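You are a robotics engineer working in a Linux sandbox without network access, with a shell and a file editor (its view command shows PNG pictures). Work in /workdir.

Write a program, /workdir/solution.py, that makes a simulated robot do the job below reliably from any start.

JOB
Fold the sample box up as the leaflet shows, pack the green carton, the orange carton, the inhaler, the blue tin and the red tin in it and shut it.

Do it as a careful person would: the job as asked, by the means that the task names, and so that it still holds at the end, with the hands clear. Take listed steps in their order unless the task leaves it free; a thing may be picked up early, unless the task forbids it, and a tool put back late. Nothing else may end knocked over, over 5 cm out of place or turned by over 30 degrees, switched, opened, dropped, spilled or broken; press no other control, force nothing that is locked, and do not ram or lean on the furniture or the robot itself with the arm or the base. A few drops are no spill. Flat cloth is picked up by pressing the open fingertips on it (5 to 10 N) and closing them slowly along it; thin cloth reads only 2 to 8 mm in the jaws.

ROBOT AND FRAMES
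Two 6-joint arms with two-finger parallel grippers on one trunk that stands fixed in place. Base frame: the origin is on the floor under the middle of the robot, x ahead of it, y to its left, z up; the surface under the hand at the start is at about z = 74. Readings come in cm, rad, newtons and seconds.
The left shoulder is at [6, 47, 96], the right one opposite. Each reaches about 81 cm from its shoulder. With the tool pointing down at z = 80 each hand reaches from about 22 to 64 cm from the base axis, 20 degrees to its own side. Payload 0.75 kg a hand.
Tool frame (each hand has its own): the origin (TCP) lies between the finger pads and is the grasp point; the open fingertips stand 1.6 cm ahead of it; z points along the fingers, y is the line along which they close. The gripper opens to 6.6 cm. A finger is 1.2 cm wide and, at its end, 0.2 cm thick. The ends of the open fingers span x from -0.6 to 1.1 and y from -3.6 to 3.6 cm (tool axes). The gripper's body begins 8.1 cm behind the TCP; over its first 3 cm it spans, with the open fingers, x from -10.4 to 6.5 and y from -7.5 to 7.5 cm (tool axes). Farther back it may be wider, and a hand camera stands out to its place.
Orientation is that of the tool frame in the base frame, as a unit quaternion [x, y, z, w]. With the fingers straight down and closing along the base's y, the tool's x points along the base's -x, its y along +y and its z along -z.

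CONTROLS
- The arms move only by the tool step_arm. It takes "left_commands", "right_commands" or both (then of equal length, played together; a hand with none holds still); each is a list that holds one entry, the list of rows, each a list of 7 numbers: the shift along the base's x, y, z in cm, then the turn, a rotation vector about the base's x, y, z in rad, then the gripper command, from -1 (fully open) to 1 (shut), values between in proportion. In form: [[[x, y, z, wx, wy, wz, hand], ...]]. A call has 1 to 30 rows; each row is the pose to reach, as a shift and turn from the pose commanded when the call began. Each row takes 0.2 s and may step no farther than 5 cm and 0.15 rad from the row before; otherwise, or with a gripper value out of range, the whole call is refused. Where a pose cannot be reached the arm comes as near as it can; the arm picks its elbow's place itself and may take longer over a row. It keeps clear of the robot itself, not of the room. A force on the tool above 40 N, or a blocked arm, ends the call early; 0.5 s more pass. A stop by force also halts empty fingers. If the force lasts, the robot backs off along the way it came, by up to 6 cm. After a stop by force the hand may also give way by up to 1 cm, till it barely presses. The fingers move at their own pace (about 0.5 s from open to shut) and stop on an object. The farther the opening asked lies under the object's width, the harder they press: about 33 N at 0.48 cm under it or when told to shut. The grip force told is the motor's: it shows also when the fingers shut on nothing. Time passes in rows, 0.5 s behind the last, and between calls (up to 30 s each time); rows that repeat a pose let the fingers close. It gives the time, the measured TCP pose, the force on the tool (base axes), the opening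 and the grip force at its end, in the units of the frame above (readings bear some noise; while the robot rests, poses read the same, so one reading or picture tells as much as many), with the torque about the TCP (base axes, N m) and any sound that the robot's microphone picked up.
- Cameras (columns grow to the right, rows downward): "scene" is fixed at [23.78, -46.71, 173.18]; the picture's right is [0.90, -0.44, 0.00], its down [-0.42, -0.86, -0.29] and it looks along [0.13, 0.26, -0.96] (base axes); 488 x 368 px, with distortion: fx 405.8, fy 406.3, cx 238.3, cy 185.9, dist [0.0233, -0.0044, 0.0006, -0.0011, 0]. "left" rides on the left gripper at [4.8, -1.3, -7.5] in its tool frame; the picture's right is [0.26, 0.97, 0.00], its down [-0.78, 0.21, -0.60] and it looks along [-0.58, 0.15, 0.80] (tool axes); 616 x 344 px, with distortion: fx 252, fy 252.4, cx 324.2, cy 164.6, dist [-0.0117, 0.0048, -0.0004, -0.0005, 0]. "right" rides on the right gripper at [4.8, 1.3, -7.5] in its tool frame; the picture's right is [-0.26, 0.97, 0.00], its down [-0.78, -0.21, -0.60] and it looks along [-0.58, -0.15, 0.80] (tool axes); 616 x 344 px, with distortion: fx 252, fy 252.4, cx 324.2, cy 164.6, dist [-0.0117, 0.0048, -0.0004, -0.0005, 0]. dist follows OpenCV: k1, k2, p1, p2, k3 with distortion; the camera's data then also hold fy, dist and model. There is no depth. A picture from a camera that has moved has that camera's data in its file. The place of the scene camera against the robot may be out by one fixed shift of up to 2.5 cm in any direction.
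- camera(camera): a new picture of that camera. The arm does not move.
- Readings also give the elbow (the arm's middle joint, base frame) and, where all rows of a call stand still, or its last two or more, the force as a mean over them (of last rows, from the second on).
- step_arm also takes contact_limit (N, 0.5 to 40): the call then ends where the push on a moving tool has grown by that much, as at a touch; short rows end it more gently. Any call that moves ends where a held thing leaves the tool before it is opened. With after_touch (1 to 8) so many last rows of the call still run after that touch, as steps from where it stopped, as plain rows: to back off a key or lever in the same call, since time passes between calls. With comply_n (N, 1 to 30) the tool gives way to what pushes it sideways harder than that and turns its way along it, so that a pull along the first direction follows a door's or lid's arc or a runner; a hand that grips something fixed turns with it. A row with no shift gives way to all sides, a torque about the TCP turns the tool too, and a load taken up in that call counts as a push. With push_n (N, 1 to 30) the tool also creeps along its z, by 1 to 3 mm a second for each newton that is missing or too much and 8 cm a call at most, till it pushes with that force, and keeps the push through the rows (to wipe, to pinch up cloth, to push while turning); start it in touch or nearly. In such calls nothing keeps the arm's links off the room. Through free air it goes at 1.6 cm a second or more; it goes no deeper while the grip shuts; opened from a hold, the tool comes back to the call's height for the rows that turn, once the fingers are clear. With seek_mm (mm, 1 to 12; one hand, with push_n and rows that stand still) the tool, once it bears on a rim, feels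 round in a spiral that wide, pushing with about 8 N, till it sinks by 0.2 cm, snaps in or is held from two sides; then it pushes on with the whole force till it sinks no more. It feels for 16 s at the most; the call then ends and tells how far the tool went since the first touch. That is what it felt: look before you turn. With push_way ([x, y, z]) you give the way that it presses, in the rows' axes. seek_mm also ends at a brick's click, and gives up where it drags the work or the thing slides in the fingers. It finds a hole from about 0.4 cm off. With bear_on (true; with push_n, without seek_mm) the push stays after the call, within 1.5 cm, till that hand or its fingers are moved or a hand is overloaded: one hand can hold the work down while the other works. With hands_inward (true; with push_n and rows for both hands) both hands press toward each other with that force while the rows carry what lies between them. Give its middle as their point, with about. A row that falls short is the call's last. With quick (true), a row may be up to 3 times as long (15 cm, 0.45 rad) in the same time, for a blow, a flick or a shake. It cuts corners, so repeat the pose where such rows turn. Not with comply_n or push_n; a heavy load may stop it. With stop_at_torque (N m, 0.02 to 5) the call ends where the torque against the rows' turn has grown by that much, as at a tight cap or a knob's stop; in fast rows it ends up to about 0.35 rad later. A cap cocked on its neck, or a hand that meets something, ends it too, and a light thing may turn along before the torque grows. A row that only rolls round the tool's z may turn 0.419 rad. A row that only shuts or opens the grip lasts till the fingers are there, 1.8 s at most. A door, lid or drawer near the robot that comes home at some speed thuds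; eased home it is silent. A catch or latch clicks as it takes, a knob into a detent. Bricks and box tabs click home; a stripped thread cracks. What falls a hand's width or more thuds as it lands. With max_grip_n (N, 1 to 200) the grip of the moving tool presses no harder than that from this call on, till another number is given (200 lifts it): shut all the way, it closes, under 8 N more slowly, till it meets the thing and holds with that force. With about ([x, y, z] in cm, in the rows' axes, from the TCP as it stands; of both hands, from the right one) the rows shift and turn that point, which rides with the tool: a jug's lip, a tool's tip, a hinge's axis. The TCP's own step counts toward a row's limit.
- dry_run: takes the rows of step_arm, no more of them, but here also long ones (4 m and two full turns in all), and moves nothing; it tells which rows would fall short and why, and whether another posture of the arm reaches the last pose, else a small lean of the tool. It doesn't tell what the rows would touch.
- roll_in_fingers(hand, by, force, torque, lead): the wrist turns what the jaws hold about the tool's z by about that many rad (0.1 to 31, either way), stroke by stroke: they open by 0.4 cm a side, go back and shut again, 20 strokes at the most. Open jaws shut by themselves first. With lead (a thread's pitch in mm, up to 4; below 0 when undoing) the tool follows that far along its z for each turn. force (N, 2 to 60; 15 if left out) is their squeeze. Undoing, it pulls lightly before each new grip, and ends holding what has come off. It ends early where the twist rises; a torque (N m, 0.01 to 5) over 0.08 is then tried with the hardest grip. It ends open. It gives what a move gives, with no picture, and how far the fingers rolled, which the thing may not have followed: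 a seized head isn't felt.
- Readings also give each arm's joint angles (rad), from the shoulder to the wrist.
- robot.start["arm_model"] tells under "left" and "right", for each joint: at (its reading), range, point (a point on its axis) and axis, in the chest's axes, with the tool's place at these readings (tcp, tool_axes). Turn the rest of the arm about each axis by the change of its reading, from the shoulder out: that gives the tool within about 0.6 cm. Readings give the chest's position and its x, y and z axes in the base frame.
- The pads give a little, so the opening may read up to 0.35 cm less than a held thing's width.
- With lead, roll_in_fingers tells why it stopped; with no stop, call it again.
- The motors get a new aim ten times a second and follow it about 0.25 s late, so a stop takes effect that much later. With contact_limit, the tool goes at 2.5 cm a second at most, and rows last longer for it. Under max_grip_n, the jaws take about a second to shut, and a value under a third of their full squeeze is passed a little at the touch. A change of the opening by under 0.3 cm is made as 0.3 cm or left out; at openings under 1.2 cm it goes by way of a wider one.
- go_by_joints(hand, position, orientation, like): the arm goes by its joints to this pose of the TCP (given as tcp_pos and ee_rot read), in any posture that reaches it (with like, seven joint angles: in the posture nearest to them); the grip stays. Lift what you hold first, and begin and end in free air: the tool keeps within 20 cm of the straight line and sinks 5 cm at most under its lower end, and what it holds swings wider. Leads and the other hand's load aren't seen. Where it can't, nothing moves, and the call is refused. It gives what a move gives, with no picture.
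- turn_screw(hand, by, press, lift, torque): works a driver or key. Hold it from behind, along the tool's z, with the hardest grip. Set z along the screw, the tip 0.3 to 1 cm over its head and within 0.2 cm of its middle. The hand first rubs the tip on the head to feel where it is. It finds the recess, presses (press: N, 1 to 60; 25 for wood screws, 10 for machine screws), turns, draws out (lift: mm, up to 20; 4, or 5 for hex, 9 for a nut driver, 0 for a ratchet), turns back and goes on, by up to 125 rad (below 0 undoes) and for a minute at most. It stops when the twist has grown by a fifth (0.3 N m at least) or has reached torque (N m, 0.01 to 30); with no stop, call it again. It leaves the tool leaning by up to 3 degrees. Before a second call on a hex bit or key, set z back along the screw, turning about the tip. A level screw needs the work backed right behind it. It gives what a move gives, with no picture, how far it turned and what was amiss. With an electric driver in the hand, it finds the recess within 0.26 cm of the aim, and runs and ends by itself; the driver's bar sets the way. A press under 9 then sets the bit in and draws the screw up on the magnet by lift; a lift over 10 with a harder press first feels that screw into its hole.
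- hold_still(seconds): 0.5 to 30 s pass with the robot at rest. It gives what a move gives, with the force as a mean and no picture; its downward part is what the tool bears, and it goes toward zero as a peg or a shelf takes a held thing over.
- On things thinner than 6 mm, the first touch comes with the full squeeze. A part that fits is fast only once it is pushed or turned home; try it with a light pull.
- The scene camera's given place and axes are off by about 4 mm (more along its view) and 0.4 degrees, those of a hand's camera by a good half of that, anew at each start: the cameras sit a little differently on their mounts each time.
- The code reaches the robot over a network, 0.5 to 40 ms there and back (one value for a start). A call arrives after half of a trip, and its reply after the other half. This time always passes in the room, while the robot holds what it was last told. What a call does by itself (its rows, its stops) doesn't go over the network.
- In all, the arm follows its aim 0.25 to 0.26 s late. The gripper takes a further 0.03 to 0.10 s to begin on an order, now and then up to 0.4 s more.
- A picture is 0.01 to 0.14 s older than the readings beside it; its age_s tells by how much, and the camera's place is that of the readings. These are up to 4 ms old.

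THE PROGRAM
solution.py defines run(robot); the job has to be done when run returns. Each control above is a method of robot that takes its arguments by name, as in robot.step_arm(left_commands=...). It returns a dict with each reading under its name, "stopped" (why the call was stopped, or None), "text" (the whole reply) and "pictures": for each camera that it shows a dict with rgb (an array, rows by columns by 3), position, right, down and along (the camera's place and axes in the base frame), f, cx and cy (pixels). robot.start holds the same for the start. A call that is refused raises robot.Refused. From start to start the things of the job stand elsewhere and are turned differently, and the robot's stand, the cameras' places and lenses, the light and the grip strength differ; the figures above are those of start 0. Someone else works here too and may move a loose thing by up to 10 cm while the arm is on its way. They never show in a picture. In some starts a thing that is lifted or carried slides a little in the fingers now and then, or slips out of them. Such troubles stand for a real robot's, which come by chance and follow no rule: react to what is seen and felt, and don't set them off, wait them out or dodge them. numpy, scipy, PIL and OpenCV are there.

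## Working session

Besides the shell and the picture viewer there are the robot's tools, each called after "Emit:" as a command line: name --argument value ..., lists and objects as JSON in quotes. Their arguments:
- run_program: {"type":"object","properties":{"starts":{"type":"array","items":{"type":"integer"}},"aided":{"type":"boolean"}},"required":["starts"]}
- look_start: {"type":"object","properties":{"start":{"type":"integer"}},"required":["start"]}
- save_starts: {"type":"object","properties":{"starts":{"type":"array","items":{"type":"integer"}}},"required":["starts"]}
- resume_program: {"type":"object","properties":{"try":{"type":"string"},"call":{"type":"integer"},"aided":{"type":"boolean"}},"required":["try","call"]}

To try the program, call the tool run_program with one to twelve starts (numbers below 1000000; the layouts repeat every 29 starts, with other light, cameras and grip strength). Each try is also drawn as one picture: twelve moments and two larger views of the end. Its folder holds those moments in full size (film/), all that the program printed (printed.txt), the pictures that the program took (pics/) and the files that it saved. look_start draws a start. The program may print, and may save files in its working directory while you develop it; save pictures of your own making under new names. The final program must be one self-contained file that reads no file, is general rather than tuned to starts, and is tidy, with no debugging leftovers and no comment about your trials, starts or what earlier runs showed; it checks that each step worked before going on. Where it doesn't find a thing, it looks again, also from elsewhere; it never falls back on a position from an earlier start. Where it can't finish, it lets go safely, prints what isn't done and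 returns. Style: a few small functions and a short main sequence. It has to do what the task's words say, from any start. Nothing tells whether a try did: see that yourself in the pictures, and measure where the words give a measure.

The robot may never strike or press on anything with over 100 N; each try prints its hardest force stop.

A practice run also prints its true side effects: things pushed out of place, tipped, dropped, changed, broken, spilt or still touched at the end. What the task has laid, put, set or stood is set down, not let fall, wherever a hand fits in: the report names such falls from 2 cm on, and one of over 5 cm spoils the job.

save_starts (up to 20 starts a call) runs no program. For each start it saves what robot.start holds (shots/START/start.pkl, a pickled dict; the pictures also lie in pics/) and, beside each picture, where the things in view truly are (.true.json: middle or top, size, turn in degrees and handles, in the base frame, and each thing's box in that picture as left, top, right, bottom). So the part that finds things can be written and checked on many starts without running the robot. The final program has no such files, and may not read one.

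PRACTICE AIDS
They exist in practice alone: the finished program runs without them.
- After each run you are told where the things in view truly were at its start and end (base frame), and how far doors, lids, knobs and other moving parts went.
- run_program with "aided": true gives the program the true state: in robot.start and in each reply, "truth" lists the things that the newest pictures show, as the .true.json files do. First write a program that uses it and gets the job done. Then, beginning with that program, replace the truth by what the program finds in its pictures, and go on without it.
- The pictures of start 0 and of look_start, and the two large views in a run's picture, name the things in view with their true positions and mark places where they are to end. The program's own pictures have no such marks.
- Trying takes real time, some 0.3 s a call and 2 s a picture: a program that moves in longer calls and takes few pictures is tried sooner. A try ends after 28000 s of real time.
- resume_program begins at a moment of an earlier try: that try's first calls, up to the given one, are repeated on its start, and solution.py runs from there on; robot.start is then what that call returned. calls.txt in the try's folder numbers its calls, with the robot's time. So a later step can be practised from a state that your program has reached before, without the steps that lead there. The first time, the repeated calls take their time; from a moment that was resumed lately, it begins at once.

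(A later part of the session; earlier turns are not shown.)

```bash
cd /workdir; cat src/p7.py; cat src/p8.py; cat src/p9.py
```

```text
# ---------------------------------------------------------------- rolling the front wall over the ears

ACROSS = lying(0, 0, 90, 0)     # x along v


def leaning(degrees):
    """Fingers that point down, and by so much toward the back of the box."""
    return -np.r_[0, polar(degrees)[::-1]]


def pinning(side):
    return tool(leaning(-35), side * X, np.array([0, -3, 0.45]))


def rolling(lean, side, tilt, width, x, z):
    """Jaws that close along v. As they come upright they lean sideways, which lengthens the arm's reach."""
    return ACROSS @ jaws(side, tilt, width, x, z, lean * np.clip(1.45 + tilt / 25, 0, 1))


PIN = Stance('right', lambda side: [pinning(side)], SIDES)
ROLL = Stance('left', lambda lean, side: [rolling(lean, side, *args) for args in (
    (-45, OPEN, 5.6, 6.4), (-36, 5.5, 2.9, 6.5), (-20, 5, 2.4, 4.9), (2, 1, 6.3, 0.7))], (0, 10, 20), SIDES)


def bear_on(arm, T, width):
    """Hold the floor of the box down till this hand is moved again."""
    arm.travel(T @ shift(0, 0, -8), width)
    arm.settle()
    arm.land(T)
    arm.press(T, force=15, rest=4, bear_on=True)


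def roll_over(arm, B, lean, side, start):
    """Push the front wall upright with one finger and lead the inner wall down behind the ears with the other."""
    def pushing(angle, tilt, width=OPEN, gap=0):
        outer = (7.16, CARD / 2) + polar(angle, 3.6) + polar(angle - 90, CARD / 2) + polar(tilt, gap)
        return B @ rolling(lean, side, tilt, width, *outer - polar(tilt, width)), width

    def leading(angle, tilt, gap=0):
        inner = (6.48, 5.05) + polar(angle, 3.9) + polar(angle - 90, CARD / 2)
        width = (7.3 - inner[0]) / np.cos(tilt * DEG) - gap
        return B @ rolling(lean, side, tilt, width, *inner), width
    first = pushing(start, -42, gap=0.75)[0]
    arm.travel(first @ shift(0, 0, -5), over=12)
    arm.settle()
    for way in ([first], [pushing(max(a, start), -43) for a in (0, 58, 70)], [pushing(a, -45) for a in (80, 90)],
                [pushing(90, -47, w) for w in (6, 5.6)]):
        arm.follow(*way, tries=3)
    for step in ((160, -36), (175, -27), (190, -20), (197, -17), (205, -14), (212, -11, 0.1), (220, -9, 0.2)):
        for _ in range(3):
            with suppress(Failed):
                arm.follow(leading(*step), tries=3, rest=2)
                break


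def squeeze_home(arm, B, lean, side):
    """Squeeze the two walls together low down, rocking the fingers till the tabs click into their slots."""
    def hand(tilt, width, z):
        return B @ rolling(lean, side, tilt, width, 7.3 - width * np.cos(tilt * DEG), z + lean / 100)
    arm.follow((hand(-4, 3.9, 1.4), 3.9))
    for _ in range(3):
        for width, z in ((3.6, 0.65), (2.6, 0.6)):
            arm.follow((hand(0, width, z), width), tries=3)
        arm.follow((hand(0, 1.9, 0.6), 0), tries=1, rest=8, max_grip_n=200)
        for _ in range(5):
            for tilt, z in ((-11, 0.8), (1, 0.6)):
                arm.follow(hand(tilt, arm.opening() - 0.15, z), tries=1, rest=3)
            if arm.clicks >= 2 and arm.opening() < 1:
                return True
    return arm.opening() < 0.9


def lock_front(job):
    """Leaflet step 5."""
    def act():
        job.make_room(ROLL, PIN)
        arm, way = job.left, job.choose(ROLL)
        job.park(job.right)
        arm.travel(shift(0, 6, 9) @ job.box() @ ROLL.poses[ROLL.choices.index(way), 0], over=14)
        job.look()
        bear_on(job.right, job.box() @ pinning(*job.choose(PIN)), 3)
        guesses.update(front=50, top=68, inner=20)
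        if job.angle('front') < 72:
            roll_over(arm, job.box(), *way, job.angle('front'))
        else:
            arm.travel(job.box() @ rolling(*way, 0, 6, 3, 6.5), 6)
            arm.settle()
            arm.move(job.box() @ rolling(*way, 0, 6, 3, 1.8), speed=6)
        guesses.update(front=80, top=82, inner=85)
        need(squeeze_home(arm, job.box(), *way))
        job.release()
        for name, angle in LOCKED.items():
            job.belief.expect(name, angle, 0.5)
        job.locked = True
        job.park(arm)
        job.look({'front': 90})
        job.locked = job.angle('front') > 80
    guesses = {}
    for panel in SIDE_WALLS:
        straighten(job, panel.name)
    job.attempts(5, 'the front wall is not locked', lambda: job.locked, act, lambda: guesses)


def crease_lid(job):
    """The folds of leaflet step 7, which are made while the table still backs the lid."""
    for k, panel in enumerate(LID_PARTS):
        panel.fold(job, [p.stance for p in LID_PARTS[k + 1:]])


# ---------------------------------------------------------------- raising the back wall and the lid

def on_lid(back, lid, flap=0, panel='lid'):
    angles = {'back': back, 'lid': lid, 'flap': flap}
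    return panel_frames([angles.get(name, 0) * DEG for name in NAMES])[NAMES.index(panel)]


def spreading(end, side, width, z=CARD):
    return lying(6 * end, -9.9, 90 - 9 * end, 0) @ jaws(side, 25, width, 0, z), width


def on_wing(side, back, lid=0):
    return on_lid(back, lid) @ tool(leaning(-45), side * X, np.array([8.6, -19.5, 2]))


def holding_down(side):
    return tool(leaning(23), side * Y, np.array([-4, -1, 0.4]))


SPREAD = {end: Stance('right', lambda side: [spreading(end, side, w)[0] for w in (0.2, OPEN)], SIDES) for end in SIDES}
HOLD = Stance('left', lambda side: [holding_down(side)], [1])
RAISE = Stance('right', lambda side: [on_wing(side, back, 4) for back in (0, 45, 90)], SIDES)


def spread_ear(job, end):
    """Stand behind a back ear and open the fingers, so that it sets square and lets the back wall come up."""
    name = ('far' if end > 0 else 'near') + ' back ear'

    def act():
        job.make_room(SPREAD[end], later=[*SPREAD.values(), HOLD, RAISE])
        arm, B, (side,) = job.right, job.box(), job.choose(SPREAD[end])
        arm.travel(B @ spreading(end, side, 0.2, 6.5)[0], 0.2)
        arm.settle()
        arm.land(B @ spreading(end, side, 0.2)[0])
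        arm.press((B @ spreading(end, side, OPEN)[0], OPEN), force=10, finger=side * 2, speed=4, rest=10)
        arm.press((B @ spreading(end, side, 3)[0], 3), force=4, finger=side * 2, speed=6)
        arm.move(shift(0, 0, 7) @ arm.goal, free=True)
        job.overlook(arm, (6 * end, -7, 0))
        job.belief.expect(name, 86, 3)
        job.look()
    job.attempts(3, f'the {name} is in the way', lambda: job.angle(name) > 79, act)


def raise_lid(job):
    """Leaflet step 6: with the floor held down, the lid is led up by a wing till the back wall stands."""
    def act():
        job.make_room(RAISE, HOLD, later=(*SLOTS.values(), LOWER, TUCK))
        arm, B, (side,) = job.right, job.box(), job.choose(RAISE)
        first = B @ on_wing(side, job.angle('back'), job.angle('lid'))
        arm.travel(first @ shift(0, 0, -5), 3)
        bear_on(job.left, B @ holding_down(1), 0.2)
        arm.settle()
        arm.move(first, 0, max_grip_n=200)
        arm.move(*[B @ on_wing(side, back, 4) for back in range(10, 81, 10) if back > job.angle('back')], speed=8, holding=True)
        arm.follow(B @ on_wing(side, 90, 4), holding=True, rest=7)
        arm.move(*[B @ on_wing(side, back, 95 - back) for back in (80, 70, 60, 50, 40, 28)], speed=8, rest=12)
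        arm.move(B @ on_wing(side, 34, 50), B @ on_wing(side, 40, 33), speed=8)
        arm.move(3, arm.goal @ shift(0, 0, -6))
        job.park(arm)
        job.clear()
        job.look({'back': 38, 'lid': 30})
    for end in SIDES:
        spread_ear(job, end)
    job.attempts(3, 'the back wall does not stand', lambda: job.angle('back') > 30, act, lambda: {'back': 20, 'lid': 5})


# ---------------------------------------------------------------- shutting

def lid_spot(back, lid, gap=0):
    return at(on_lid(back, lid), (0, -16.24, -0.25 - gap))


def pushing_lid(side, back, lid, gap=0):
    return tool(leaning(-55 + max(0, back + lid - 70) / 3), side * X, lid_spot(back, lid, gap))


def astride(side, lid, behind=-7.5, width=None):
    """One fingertip on the lid and the other behind the back wall, or, with a width given, still above it."""
    d = lid_spot(90, lid)[1:] - (behind, 4.1)
    lean, width = (25, width) if width else (np.arctan2(d[1], d[0]) / DEG, norm(d))
    return tool(leaning(-lean), side * Y, lid_spot(90, lid), side * width / 2), width


def fronting(side, v, z):
    return tool(leaning(45), side * X, np.array([0, v, z]))


def on_flap(side, lid, flap, gap=0):
    return fronting(side, *at(on_lid(90, lid, flap, 'flap'), (0, -27.56, -0.25 - gap))[1:])


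LOWER = Stance('right', lambda side, turned: [pushing_lid(side, 42, 20), pushing_lid(side, 90, 55), astride(turned, 55, width=0.2)[0],
                                              astride(turned, 62)[0], astride(turned, 92)[0]], SIDES, SIDES)
TUCK = Stance('left', lambda side: [fronting(side, 10.5, 4), fronting(side, 7.5, 4), on_flap(side, 66, 108)], SIDES)


def lower_lid(job, side, turned):
    """Push the lid over till its wings are in, and end astride its crease."""
    arm, B, back, lid = job.right, job.box(), job.angle('back'), job.angle('lid')
    first = B @ pushing_lid(side, back, lid, 1)
    arm.travel(shift(*-5 * B[:3, 1]) @ first, 0.2, over=23)
    arm.move(first, free=True)
    arm.settle()
    for angles in ((back, lid), (65, lid + 3), (90, min(lid + 10, 50)), (90, 55)):
        arm.follow(B @ pushing_lid(side, *angles))
    arm.move(*[(B @ astride(turned, 55, width=w)[0], w) for w in (0.2, 6.4)], speed=8)
    for behind in (-8.2, -7.5):
        T, width = astride(turned, 62, behind)
        arm.follow((B @ T, width))


def tuck_flap(job, side, turned):
    """Bend the flap back with the left hand while the right lowers the lid, and push the lid home."""
    left, right, B = job.left, job.right, job.box()

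    def lower(lid):
        T, width = astride(turned, lid)
        right.follow((B @ T, width), speed=5)
    left.move(B @ fronting(side, 10.5, 5), B @ fronting(side, 10.5, 10.5), B @ on_flap(side, 62, job.angle('flap'), 1.2), free=True)
    left.settle()
    left.follow(B @ on_flap(side, 62, 85), speed=5)
    for lid, flap in ((66, 108), (71, 108), (76, 104)):
        left.follow(B @ on_flap(side, lid, flap), speed=5)
        lower(lid)
    left.move(left.goal @ shift(0, 0, -2), speed=5)
    for lid in (84, 93):
        lower(lid)
    right.move(OPEN, shift(*Z - 0.3 * B[:3, 1]) @ right.goal)
    right.move(shift(*8 * Z - 4 * B[:3, 1]) @ right.goal, free=True)


def shut_lid(job):
    """Leaflet step 8."""
    def act():
        job.make_room(LOWER, TUCK)
        (side,), (push, turned), B = job.choose(TUCK), job.choose(LOWER), job.box()
        job.left.travel(B @ fronting(side, 9.5, 4), over=10)
        job.left.settle()
        job.left.move(B @ fronting(side, 7.5, 4), speed=5)
        lower_lid(job, push, turned)
        tuck_flap(job, side, turned)
        job.park(job.left)
        job.overlook(job.right, (0, 0, 0), 22)
        job.belief.expect('flap', 88, 3)
        job.look({'back': 88, 'lid': 92})
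    job.attempts(3, 'the lid does not stay shut', lambda: job.angle('back') + job.angle('lid') > 174, act,
                 lambda: {'back': 45, 'lid': 45})


# ---------------------------------------------------------------- packing

LEANS = np.arange(-40, 41, 10)
FINGERS = np.array([(0.2 + x * (0.65 + 0.42 * back), y * (0.2 + 0.47 * back), 1.6 - back)
                    for back in np.arange(0, 9.1, 0.5) for x in SIDES for y in SIDES])


def gripping(sample, spin, lean, tilt=0):
    """The tool pose, in a sample's frame, with the open fingers astride it and touching what it lies on."""
    R = rot(X * tilt * DEG) @ rot(Y * lean * DEG)
    tip = (-lean / 50, 0, 0.75 * np.sin(abs(lean) * DEG) + OPEN / 2 * np.sin(abs(tilt) * DEG))
    return lying(*sample.grip, spin, 0) @ pose(R, tip) @ tool(-Z, Y, 0)


def in_slot(sample, yaw):
    return lying(*sample.slot, yaw, CARD + 0.55)


def outside(P):
    """How far points (box frame) lie outside the walls."""
    return np.maximum(np.abs(P[..., 0]) - 9.15, np.abs(P[..., 1]) - 6.7)


def box_gap(T, width):
    """The room that the hand has, at poses in the box frame, from the walls and the raised lid."""
    P = at(T, np.r_[FINGERS + np.sign(FINGERS) * Y * width / 2, HULL[2:]])
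    ring = outside(P)
    walls = np.maximum(ring * np.sign(ring[..., :4].mean(-1, keepdims=True)) - 0.2, P[..., 2] - 5.2)
    lid = np.max([P[..., 1] + 6.7 + 0.35 * P[..., 2], np.abs(P[..., 0]) - 10, P[..., 2] - 20], 0)
    return np.minimum(walls, lid).min(-1)


def slot_stance(sample):
    """The ways of setting a sample down in its place that keep the hand off the walls."""
    yaws = range(0, 360, 30) if sample.round else (90, -90)
    stance = Stance('left', lambda spin, lean, yaw: [in_slot(sample, yaw) @ gripping(sample, spin, lean)],
                    [0] if sample.round else (0, 180), LEANS[1:-1], yaws, slack=0.9)
    stance.keep(box_gap(stance.poses[:, 0], sample.width + 0.3) > -0.45)
    return stance


SLOTS = {sample.name: slot_stance(sample) for sample in SAMPLES}


def plan_packing(job, sample, T):
    """The grip on a sample that lies at T, and the pose (box frame) in which the hand sets it down."""
    def worth(spare):
        return np.minimum(spare, 1.5) + 3 * np.minimum(spare, 0)
    room, B, slot = job.room, job.box(), SLOTS[sample.name]
    ways = ([0], LEANS, range(0, 360, 20), [0]) if sample.round else ((0, 180), LEANS, range(-20, 21, 10), range(-18, 19, 9))
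    spin, lean, skew, tilt = lattice(*ways)
    picks = np.array([T @ gripping(sample, *args) for args in zip(spin + skew, lean, tilt)])
    raised = shift(0, 0, 1.5) @ picks
    pick = np.minimum(room.for_hand(-1, raised[:, None]), box_gap(inv(B) @ raised, sample.width + 1.5)) + 0.7
    pick = worth(pick) - 0.015 * np.abs(lean) - 0.006 * tilt ** 2 - 0.05 * np.abs(skew) * (not sample.round)
    place = worth(slot.room(room, B)) + np.minimum(box_gap(slot.poses[:, 0], sample.width + 0.3), 0.5)
    end_spin, end_lean, _ = np.transpose(slot.choices)
    roll = np.abs(ik(-1, picks)[:, None, 5] - ik(-1, B @ slot.poses[:, 0])[:, 5])
    score = pick[:, None] + place - 0.003 * (lean[:, None] - end_lean) ** 2 - 99 * (spin[:, None] != end_spin) - 0.1 * roll
    i, j = np.unravel_index(score.argmax(), score.shape)
    job.debug = (lean[i], skew[i], tilt[i], end_lean[j], round(pick[i], 1), round(place[j], 1), round(roll[i, j], 1))
    return inv(T) @ picks[i], slot.poses[j, 0]


def searches(job, T):
    """The latest views, and then the left hand's and the scene's from above T and from other places over the table."""
    yield from sorted(job.views, key=lambda view: view.name != 'left')
    for p in (T[:2, 3], *at(job.room.board, (Y * 8, Y * -8))[:, :2], job.box()[:2, 3], (50, 0), (32, 25)):
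        job.overlook(job.left, at(inv(job.box()), (*p, TABLE)), 22, (3, 0, 7))
        job.views = [job.view('left'), job.view('scene')]
        yield from job.views


def locate(job, sample):
    """Find a sample, first near where it was last seen."""
    last = job.seen.get(sample.name, job.room.board)
    for k, view in enumerate(searches(job, last)):
        T, quality = sample.find(view, last if k < 5 else lying(45, 5, 0), 15 if k < 5 else 35, job.room)
        if quality > 0.2:
            job.seen[sample.name] = T
            return T
    raise Failed(f'the {sample.name} is not to be seen')


def approach(job, sample):
    """Bring the open hand over a sample till its camera finds it where it was expected."""
    arm, T = job.left, locate(job, sample)
    for _ in range(5):
        grip, place = plan_packing(job, sample, T)
        arm.travel(T @ grip @ shift(0, 0, -6), OPEN)
        job.views, last = [job.view('left'), job.view('scene')], T
        T = locate(job, sample)
        T = T @ lying(0, 0, (heading(last) - heading(T)) * sample.round, 0)
        if np.abs(at(T, sample.points) - at(last, sample.points)).max() < 1.5:
            return T @ grip, place
    raise Failed(f'the {sample.name} cannot be made out')


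def haul(job, T):
    """The way to T: low over the table, and just high enough over the box's walls."""
    way = job.left.route(T, 4.4)[:-1]
    way = way[:1] + [between(A, B, f) for A, B in zip(way, way[1:]) for f in fractions(4)]
    rise = [TABLE + np.interp(outside(at(inv(job.box()) @ P, TIP)), (5, 11), (7.5, 4.4)) - at(P, HULL)[:, 2].min() for P in way]
    return [shift(0, 0, max(0, up)) @ P for P, up in zip(way, rise)]


def packed(job, sample):
    """Whether it was seen in the box, clear of where the lid's wings and flap come down."""
    P = at(inv(job.box()) @ job.seen.get(sample.name, job.room.board), sample.points)
    return np.abs(P[:, 0]).max() < 8.5 and -7.5 < P[:, 1].min() and P[:, 1].max() < 5.7


def take(arm, sample, T):
    """Feel for what the sample lies on, lift the fingertips a little, and grip."""
    arm.move((T @ shift(0, 0, -2.8), min(OPEN, sample.width + 3)), free=True)
    arm.settle()
    arm.land(T)
    arm.move(shift(0, 0, arm.pose()[2, 3] - T[2, 3] + 0.4 - 2.3 * abs(T[2, 1])) @ T, free=True)
    arm.move(0, max_grip_n=20, rest=3)
    need(abs(arm.opening() - sample.width) < 0.7)


def pack(job, sample):
    def act():
        arm, (pick, place) = job.left, approach(job, sample)
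        take(arm, sample, pick)
        T = job.box() @ place
        arm.move(*haul(job, T), free=True, holding=True)
        need(abs(arm.opening() - sample.width) < 0.7)
        arm.settle()
        arm.move(T, speed=6, holding=True)
        job.seen[sample.name] = job.box() @ in_slot(sample, 90)
        arm.move(sample.width + 0.6, max_grip_n=200, rest=2)
        arm.move(T @ shift(0, 0, -3), shift(0, 0, 5) @ T @ shift(0, 0, -3), free=True)
        job.overlook(arm, (0, 0, 0), 17)
        job.look()
        locate(job, sample)
    job.attempts(5, f'the {sample.name} is not in the box', lambda: packed(job, sample), act)


def pack_all(job):
    job.make_room(*SLOTS.values(), later=(LOWER, TUCK))
    job.park(job.right)
    job.room.load = 0
    for _ in range(2):
        for sample in SAMPLES:
            pack(job, sample)
        for sample in SAMPLES:
            locate(job, sample)
    need(all(packed(job, sample) for sample in SAMPLES), 'not all of the samples lie in the box')


# ---------------------------------------------------------------- the job

STEPS = (('find the things', survey), ('fold the walls', fold_walls), ('lock the front wall', lock_front),
         ('crease the lid', crease_lid), ('raise the lid', raise_lid), ('pack the samples', pack_all),
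         ('shut the lid', shut_lid))


def run(robot):
    job = Job(robot)
    for k, (_, step) in enumerate(STEPS):
        try:
            step(job)
        except (Failed, robot.Refused) as error:
            job.release()
            print(f'Stopped, as {error}. Not done: ' + ', '.join(name for name, _ in STEPS[k:]))
            return
```

```bash
cd /workdir; cat src/p3.py
```

```text
# ---------------------------------------------------------------- pictures

CELL = 0.25     # of the maps that pictures are laid out on


def pixels(pic, q):
    depth = np.maximum(q[..., 2], 1e-3)
    x, y = q[..., 0] / depth, q[..., 1] / depth
    k1, k2, p1, p2 = pic.get('dist', np.zeros(4))[:4]
    r = np.minimum(x * x + y * y, 4)
    d = 1 + k1 * r + k2 * r * r
    return np.stack([pic['f'] * (x * d + 2 * p1 * x * y + p2 * (r + 2 * x * x)) + pic['cx'],
                     pic.get('fy', pic['f']) * (y * d + p1 * (r + 2 * y * y) + 2 * p2 * x * y) + pic['cy']], -1)


def inside(pic, px, margin):
    return ((px > margin) & (px < np.array(pic['rgb'].shape[1::-1]) - 1 - margin)).all(-1)


def grown(mask, size):
    return cv2.dilate(mask.astype(np.uint8), np.ones((size, size))) > 0


class View:
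    """A picture, balanced so that the table is grey, and where it shows card (1), table (-1) or neither."""

    def __init__(self, name, pic, belief):
        self.name, self.pic, self.belief = name, pic, belief
        u, _, v = np.linalg.svd(np.array([pic['right'], pic['down'], pic['along']]).T)
        self.given = pose(u @ v, pic['position'])
        rgb = cv2.GaussianBlur(pic['rgb'].astype(np.float32), (0, 0), 0.8) + 6
        if name not in belief.tint:
            belief.tint[name] = self.table_colour(rgb)
        rgb /= belief.tint[name]
        rgb /= np.percentile(rgb.max(2), 85)
        brown, light = np.log(rgb[..., 0] / rgb[..., 2]), rgb.max(2)
        dark = ((light < 0.5) & (brown < 0.15) | (light < 0.2)).astype(np.uint8)
        self.dark = grown(cv2.morphologyEx(dark, cv2.MORPH_OPEN, np.ones((5, 5))), 7)
        self.card = np.clip(brown / 0.08 - 1.9, np.clip(4 - light / 0.15, -1, 0), 1) * ~grown(dark, 3)
        self.layers = np.dstack([brown, np.log(rgb.mean(2)), self.dark])
        self.brown, self.light, self.green = self.layers[..., 0], light, np.log(rgb[..., 1] / rgb[..., 2]) - brown / 2

    def table_colour(self, rgb):
        """The scene camera sees the table itself; for a hand's camera the colour is told from the blank's."""
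        middle, half = ((32, -15, TABLE), 15) if self.name == 'scene' else (self.belief.box()[:3, 3], 8)
        patch = np.vstack([self.map(rgb, middle + Y * y, half) for y in ((-30, 0, 30) if self.name == 'scene' else [0])]).reshape(-1, 3)
        patch = patch[patch.mean(1) > 0.6 * np.percentile(rgb.mean(2), 90)]
        need(len(patch), 'the table is not to be seen')
        if self.name != 'scene':
            return np.median(patch, 0) / (1.15, 1, 0.835)
        brown = np.log(patch[:, 0] / patch[:, 2])
        return np.median(patch[brown < np.percentile(brown, 15) + 0.12], 0)

    def camera(self, x=None):
        """Where the camera truly was."""
        x, C = self.belief.x if x is None else x, self.given
        if self.name in SIGN:
            sign = SIGN[self.name]
            q = ik(sign, C @ inv(MOUNT[self.name]))
            C = fk(sign, q + x[Belief.JOINTS[self.name]]) @ inv(fk(sign, q)) @ C
        return C @ twist(x[Belief.CAMERA[self.name]])

    def sample(self, layer, points):
        px = np.clip(pixels(self.pic, at(inv(self.camera()), points)), -9, 999).astype(np.float32)
        return cv2.remap(layer.astype(np.float32), px, None, cv2.INTER_LINEAR)

    def map(self, layer, middle, half):
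        """A layer of the picture, laid out on the level square about a point."""
        s = np.arange(-half, half + 0.01, CELL)
        return self.sample(layer, np.stack(np.meshgrid(s, s, 0), -1)[:, :, 0] + middle)


def silhouette(bodies, eye, middle, half):
    """What convex bodies cover of such a map, seen from the eye."""
    mask = np.zeros([int(2 * half / CELL) + 1] * 2, np.uint8)
    for P in bodies:
        P = eye + (P - eye) * (eye[2] - middle[2]) / np.maximum(eye[2] - P[:, 2:], 2)
        cv2.fillConvexPoly(mask, cv2.convexHull((((P - middle)[:, :2] + half) / CELL * 8).astype(np.int32)), 1, shift=3)
    return mask.astype(np.float32)


def seek(views, layers, paint, T, half, span, turns):
    """Slide and turn a template from T till it covers the most evidence. Gives the pose and that area."""
    middle, best = T[:3, 3], (T, -np.inf)
    maps = [(view.map(layer, middle, half + span), view.camera()[:3, 3]) for view, layer in zip(views, layers)]
    for yaw in turns:
        turned, score = T @ lying(0, 0, yaw, 0), 0
        for evidence, eye in maps:
            template = paint(lambda *bodies: silhouette([at(turned, P) for P in bodies], eye, middle, half))
            score = score + cv2.matchTemplate(evidence, template, cv2.TM_CCORR)
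        _, top, _, cell = cv2.minMaxLoc(score * CELL ** 2)
        if top > best[1]:
            best = shift(*np.array(cell) * CELL - span, 0) @ turned, top
    return best


def match(layers, px, n, kind, width, reach):
    """Search along each normal. Gives the offset, whether an edge was found, and whether the place is in view."""
    s = np.arange(-reach - 4, reach + 4.01, 0.5)
    profile = 0
    for o in (-1.5, 0, 1.5):
        m = (px[:, None] + (n[:, None] * s[:, None] + n[:, None, ::-1] * (-o, o)) * width[:, None, None]).astype(np.float32)
        profile = profile + cv2.remap(layers, m, None, cv2.INTER_LINEAR, borderValue=(0, 0, 9)) / 3

    def tap(channel, *offsets):
        return np.array([profile[:, 8 + k:len(s) - 8 + k, channel] for k in offsets])
    flanks = tap(1, -7, 7)
    e = np.choose(kind[:, None], [(tap(0, -3, -2) - tap(0, 2, 3)).mean(0) / 0.1, np.abs(tap(1, -2) - tap(1, 2))[0] / 0.06,
                                  ((flanks.min(0) + flanks.mean(0)) / 2 - tap(1, 0)[0]) / 0.035])
    hidden, s = tap(2, -3, 0, 3).sum(0) > 0.01, s[8:-8]
    peak = (e >= np.roll(e, 1, 1)) & (e > np.roll(e, -1, 1)) & (e > 1) & ~hidden
    score = peak * np.minimum(e, 3) * np.exp(-0.85 * (s / reach) ** 2)
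    j, r = score[:, 1:-1].argmax(1) + 1, np.arange(len(px))
    a, b, c = e[r, j - 1], e[r, j], e[r, j + 1]
    seen = ~hidden[:, len(s) // 2]
    return (s[j] + 0.25 * np.clip((a - c) / np.minimum(a - 2 * b + c, -1e-6), -1, 1)) * width, (score[r, j] > 0) & seen, seen


# ---------------------------------------------------------------- what is known: calibration, box pose, crease angles

class Belief:
    """A Kalman filter over joint offsets, camera mounts, the box's pose and its crease angles."""
    JOINTS = {'right': slice(0, 6), 'left': slice(12, 18)}
    CAMERA = {'right': slice(6, 12), 'left': slice(18, 24), 'scene': slice(24, 30)}
    BOX, ANGLES = slice(30, 33), slice(33, 33 + len(NAMES))

    def __init__(self):
        self.forget()

    def forget(self):
        arm = np.r_[np.array([1, 0.6, 0.6, 2, 1.5, 2.5]) * DEG, [0.3 * DEG] * 3, [0.3] * 3]
        sd = np.r_[arm, arm, [0.5 * DEG] * 3, [1.5] * 3, np.full(3 + len(NAMES), 1e-4)]
        self.x, self.P, self.tint = np.zeros(len(sd)), np.diag(sd ** 2), {}

    def reset(self, index, value, sd):
        self.P[index, :] = self.P[:, index] = 0
        self.x[index], self.P[index, index] = value, sd ** 2

    def place(self, B, sd):
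        for k, (value, s) in enumerate(((B[0, 3], sd), (B[1, 3], sd), (heading(B) * DEG, sd / 20))):
            self.reset(self.BOX.start + k, value, s)

    def expect(self, name, degrees, sd):
        self.reset(self.ANGLES.start + NAMES.index(name), degrees * DEG, sd * DEG)

    def angle(self, name):
        return self.x[self.ANGLES][NAMES.index(name)] / DEG

    def box(self, x=None):
        b = (self.x if x is None else x)[self.BOX]
        return lying(b[0], b[1], b[2] / DEG)

    def frames(self, angles={}):
        return panel_frames([angles.get(name, self.angle(name)) * DEG for name in NAMES])

    def bodies(self, angles={}):
        return [at(T, slab) for T, slab in zip(self.frames(angles), EDGES.slabs)]

    def fit(self, views, reaches, start=None):
        """Fit the card's edges to pictures. Gives, for each edge point in view, its panel and whether it was met."""
        size = len(self.x)
        play = np.concatenate([np.repeat([0.08 * DEG, 0.04] if v.name in SIGN else [0.01 * DEG, 0.01], 3) for v in views])
        W = np.diag(np.r_[np.zeros(size), play ** -2.])
        W[:size, :size] = inv(self.P)
        x0 = np.r_[self.x, 0 * play]
        x, A = x0.copy(), np.zeros((len(views), 6, len(x0)))
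        if start is not None:
            x[self.BOX] = *start[:2, 3], heading(start) * DEG

        def eye(i, x):
            return inv(self.box(x)) @ views[i].camera(x) @ twist(x[size + 6 * i:][:6])
        for i, view in enumerate(views):
            back = inv(eye(i, x))
            for k in np.r_[self.JOINTS.get(view.name, []), self.CAMERA[view.name], self.BOX, size + 6 * i + np.arange(6)]:
                D = back @ eye(i, x + 1e-5 * (np.arange(len(x)) == k))
                A[i, :, int(k)] = np.array([D[2, 1], D[0, 2], D[1, 0], *D[:3, 3]]) / 1e-5
        for reach in reaches:
            rows = []
            for i, view in enumerate(views):
                px, n, kind, width, by_camera, by_angle, panel = EDGES.visible(view.pic, eye(i, x), x[self.ANGLES])
                J = by_camera @ A[i]
                J[:, self.ANGLES] = by_angle
                if len(px):
                    rows.append((J, kind, width, panel, *match(view.layers, px, n, kind, width, reach)))
            need(rows, 'the box is out of sight')
            J, kind, width, panel, offset, found, seen = map(np.concatenate, zip(*rows))
            dx = np.zeros(len(x))
            for k in range(5):
                sd = max(0.7, reach / (2 + k)) * np.sqrt(width)
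                w = (found & ((kind == OUTLINE) | (reach <= 10))) / (1 + ((offset - J @ dx) / sd) ** 2) ** 2 / (4 * sd ** 2)
                H = J.T @ (J * w[:, None]) + W
                dx = np.linalg.solve(H, J.T @ (w * offset) - W @ (x - x0))
            x += dx
        P = inv(H)[:size, :size]
        self.x, self.P = x[:size], (P + P.T) / 2
        return panel[seen], (found & (np.abs(offset - J @ dx) < 1.5 * np.sqrt(width)))[seen]

    def refit(self, views, guesses, fixed, turns):
        """Search for the box and for the guessed angles, then fit. Gives the share of the edges met and the panels missed."""
        for name in NAMES[1:]:
            if name in guesses or abs(self.angle(name)) > 1:
                self.expect(name, guesses.get(name, self.angle(name)), 0.5 if name in fixed else 3)
        for span, turns in ((12, turns), (1, range(-2, 3))):
            self.place(find_blank(views, self, self.box(), span, turns)[0], 0.4)
            for name, guess in guesses.items():
                self.expect(name, find_angle(views, self, name, guess), 6)
        panel, met = self.fit(views, (7, 5, 4, 3, 3))
        seen, hit = (np.bincount(panel, w, len(NAMES)) for w in (None, met))
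        return met.mean(), [name for name, n, k in zip(NAMES, seen, hit) if k < 0.35 * n - 2 and name not in ('base', *fixed)]

    def update(self, views, guesses, fixed, least):
        """Fit new pictures, searching anew for what is missed. Nothing is kept unless the `least` share of the edges is met."""
        results, turns = [(least, self.x, self.P)], range(-24, 25, 4)
        for _ in range(3):
            self.x, self.P = results[0][1].copy(), results[0][2].copy()
            share, missed = self.refit(views, guesses, fixed, turns)
            results.append((share - 0.01 * len(results), self.x, self.P))
            if share < 0.5 and len(turns) < 20:
                turns = range(-90, 91, 4)
            elif set(missed) <= set(guesses):
                break
            guesses = {**{name: self.angle(name) for name in missed}, **guesses}
        self.share, self.x, self.P = max(results, key=lambda result: result[0])
        return self.share > least


# ---------------------------------------------------------------- finding things

DRAWINGS = np.array([(22.2, -15, 2, 4.5), (22.2, -5, 1.7, 4.5), (22.2, 5.2, 1.8, 4.4), (21.4, 15.3, 2.1, 4.6),
                     (13.6, -15.1, 3.6, 3.8), (13.1, -5.4, 3.4, 2.6), (13.3, 4.9, 2.7, 2.6), (13.8, 15.1, 2.3, 4.5),
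                     (4.9, 10.1, 3.7, 4), (4.5, -10, 4, 3.2)])       # on the leaflet: up, left, half height, half width


def block(x, y, z):
    return np.array(list(product(x, y, z)), float)


def disc(radius, z):
    return np.array([(*polar(angle, radius), height) for angle in range(0, 360, 20) for height in z])


BOARD = block((-8, 8), (-14, 14), (-0.9, 0))


def find_blank(views, belief, B, span, turns):
    """The pose of the box near B, by its silhouette, and the area of card that this covers."""
    bodies = belief.bodies()
    return seek(views, [v.card for v in views], lambda draw: draw(*bodies), B, 36, span, turns)


def find_angle(views, belief, name, guess):
    """The angle of a crease, by the box's silhouette."""
    B, angles = belief.box(), np.arange(-30, 135, 3.)
    middle = at(B, (0, -6, 0))
    maps = [(view.map(view.card, middle, 36), view.camera()[:3, 3]) for view in views]
    score = -0.002 * (angles - guess) ** 2
    for k, angle in enumerate(angles):
        bodies = [at(B, P) for P in belief.bodies({name: angle})]
        score[k] += sum(np.vdot(card, silhouette(bodies, eye, middle, 36)) for card, eye in maps) * CELL ** 2
        score[k] -= 20 * sum(max(0, TABLE - 0.3 - P[:, 2].min()) for P in bodies)
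    return angles[score.argmax()]


def find_leaflet(views):
    """The frame on the table under the middle of the leaflet's lower edge, x toward its back; None if unseen."""
    layers = [np.where(view.dark, 0, 1 + np.clip(view.brown, -0.1, 0.2)) for view in views]

    def rate(frames, flat):
        points, score = at(frames, np.c_[flat[:, 0] * 0.5, flat[:, 1], 0.8 + flat[:, 0] * 0.866]), 0
        for view, layer in zip(views, layers):
            value = view.sample(layer, points).reshape(len(frames), len(DRAWINGS), 2, -1)
            contrast = (value[:, :, 0] - value[:, :, 1]).mean(2) - value.std(3).mean(2)
            score = score + (np.maximum(contrast, 0) * (value.min((2, 3)) > 0.8)).sum(1)
        return score

    def best(frames, directions):
        ring = np.array([polar(a, r) for r in (0.6, 1.35) for a in directions])
        flat = (DRAWINGS[:, None, :2] + DRAWINGS[:, None, 2:] * ring).reshape(-1, 2)
        score = batched(lambda some: rate(some, flat), frames)
        return frames[score.argmax()], score.max()
    T, _ = best(lying(*lattice(np.arange(41, 72, 1.2), np.arange(-50, 5, 1.6), np.arange(-33, 34, 3))), (45, 135, 225, 315))
    for step in (0.4, 0.15):
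        s = np.arange(-4, 5) * step
        T, score = best(T @ lying(*lattice(s, s, 2.5 * s), 0), range(0, 360, 30))
    return T, score


def find_board(views):
    """The pose of the top of the blue-grey board that the samples lie on."""
    def paint(draw):
        return 2 * draw(BOARD) - grown(draw(BOARD), 13)
    layers = [np.clip(-v.brown / 0.05 - 2.4, -1, 1) * np.clip(v.light / 0.1 - 3, 0, 1) * (v.brown < 0.45) * (v.green > -0.08)
              * ((v.light < 0.8) | (v.brown > -0.06)) for v in views]
    T = lying(47, 15, 0, TABLE + 0.9)
    for span, turns in ((22, range(0, 180, 6)), (2, range(-5, 6))):
        T, area = seek(views, layers, paint, T, 19, span, turns)
    return T, area


def find_edge(views):
    """How far ahead the table begins."""
    light = np.max([view.map(view.light, (30, -15, TABLE), 20) for view in views if view.name == 'scene'], 0)
    return 10 + CELL * np.argmax(np.percentile(light, 60, axis=0) > 0.6)


class Sample:
    """A thing to pack: its hue, its parts and white label, where and how wide it is gripped, and its place in the box."""

    def __init__(self, name, hue, parts, label, grip, width, slot):
        self.name, self.hue, self.parts, self.label = name, np.array(hue), parts, label
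        self.grip, self.width, self.slot, self.round = grip, width, slot, not label
        self.points = np.vstack(parts + label)

    def layers(self, view, T):
        """Where a picture shows this thing's colour (lettering filled in) or another, where white, and its colour alone."""
        along, across = np.tensordot([self.hue, self.hue[::-1] * (-1, 1)], [view.brown + 0.15, view.green], 1) / norm(self.hue)
        colour = np.clip(np.minimum(along / norm(self.hue) - 0.3, 0.04 + 0.2 * along - np.abs(across)) / 0.1, 0, 1) * (view.light > 0.15)
        letter = 2 * int(0.5 * view.pic['f'] / norm(view.given[:3, 3] - T[:3, 3]) + 0.5) + 1
        colour = cv2.morphologyEx(colour, cv2.MORPH_CLOSE, cv2.getStructuringElement(cv2.MORPH_ELLIPSE, (letter, letter)))
        white = np.clip(view.light / 0.1 - 8, -1, 1) * (np.hypot(view.brown + 0.12, view.green) < 0.25)
        return np.dstack([colour - 0.3 * (1 - colour), white - colour, colour])

    def paint(self, draw):
        body, label = draw(*self.parts), draw(*self.label)
        return np.dstack([np.maximum(body - label, 0), 0.3 * label, body - grown(body, 9)])

    def find(self, view, T, span, room):
        """Its pose within `span` of T, and how well it shows there (about 1 at best)."""
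        layers = [self.layers(view, T)]
        for span, turns in ((span, range(0, 360, 15)), (1.5, range(-12, 13, 2))):
            T = lying(*T[:2, 3], heading(T), room.floor(T[:3, 3]))
            T, area = seek([view], layers, self.paint, T, 8, span, [0] if self.round else turns)
        whole = inside(view.pic, pixels(view.pic, at(inv(view.camera()) @ T, self.points)), 3).all()
        return T, area / np.prod(np.ptp(self.points, axis=0)[:2]) * (whole and room.before_leaflet(T[:3, 3]) > 0)


SAMPLES = (
    Sample('green carton', (-0.15, 0.38), [block((-3.1, 3.1), (-1.8, 1.8), (0, 1.8))], [block((-3.1, 3.1), (-1.7, 0.2), [1.8])],
           (0, 0), 3.6, (4.7, 1.5)),
    Sample('orange carton', (1.6, 0.1), [block((-2.8, 2.8), (-1.6, 1.6), (0, 1.8))], [block((-2.8, 2.8), (-1.5, 0.1), [1.8])],
           (0, 0), 3.2, (0.2, 1.5)),
    Sample('inhaler', (-0.28, -0.42), [block((-3.55, 2), (-2, 0.4), (0, 1.9)), block((-3.55, -1.7), (0, 2), (0.2, 1.7))],
           [block((-1.3, 1.7), (-1.4, -0.2), [1.9]), block((2.1, 3.55), (-1.5, -0.1), [1.3])], (0, -0.8), 2.4, (-4.6, 1.3)),
    Sample('blue tin', (-0.75, -0.08), [disc(1.9, (0, 1.8))], [], (0, 0), 3.8, (2.6, -4)),
    Sample('red tin', (0.9, -0.38), [disc(1.7, (0, 1.8))], [], (0, 0), 3.4, (-2.4, -4.3)))
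```

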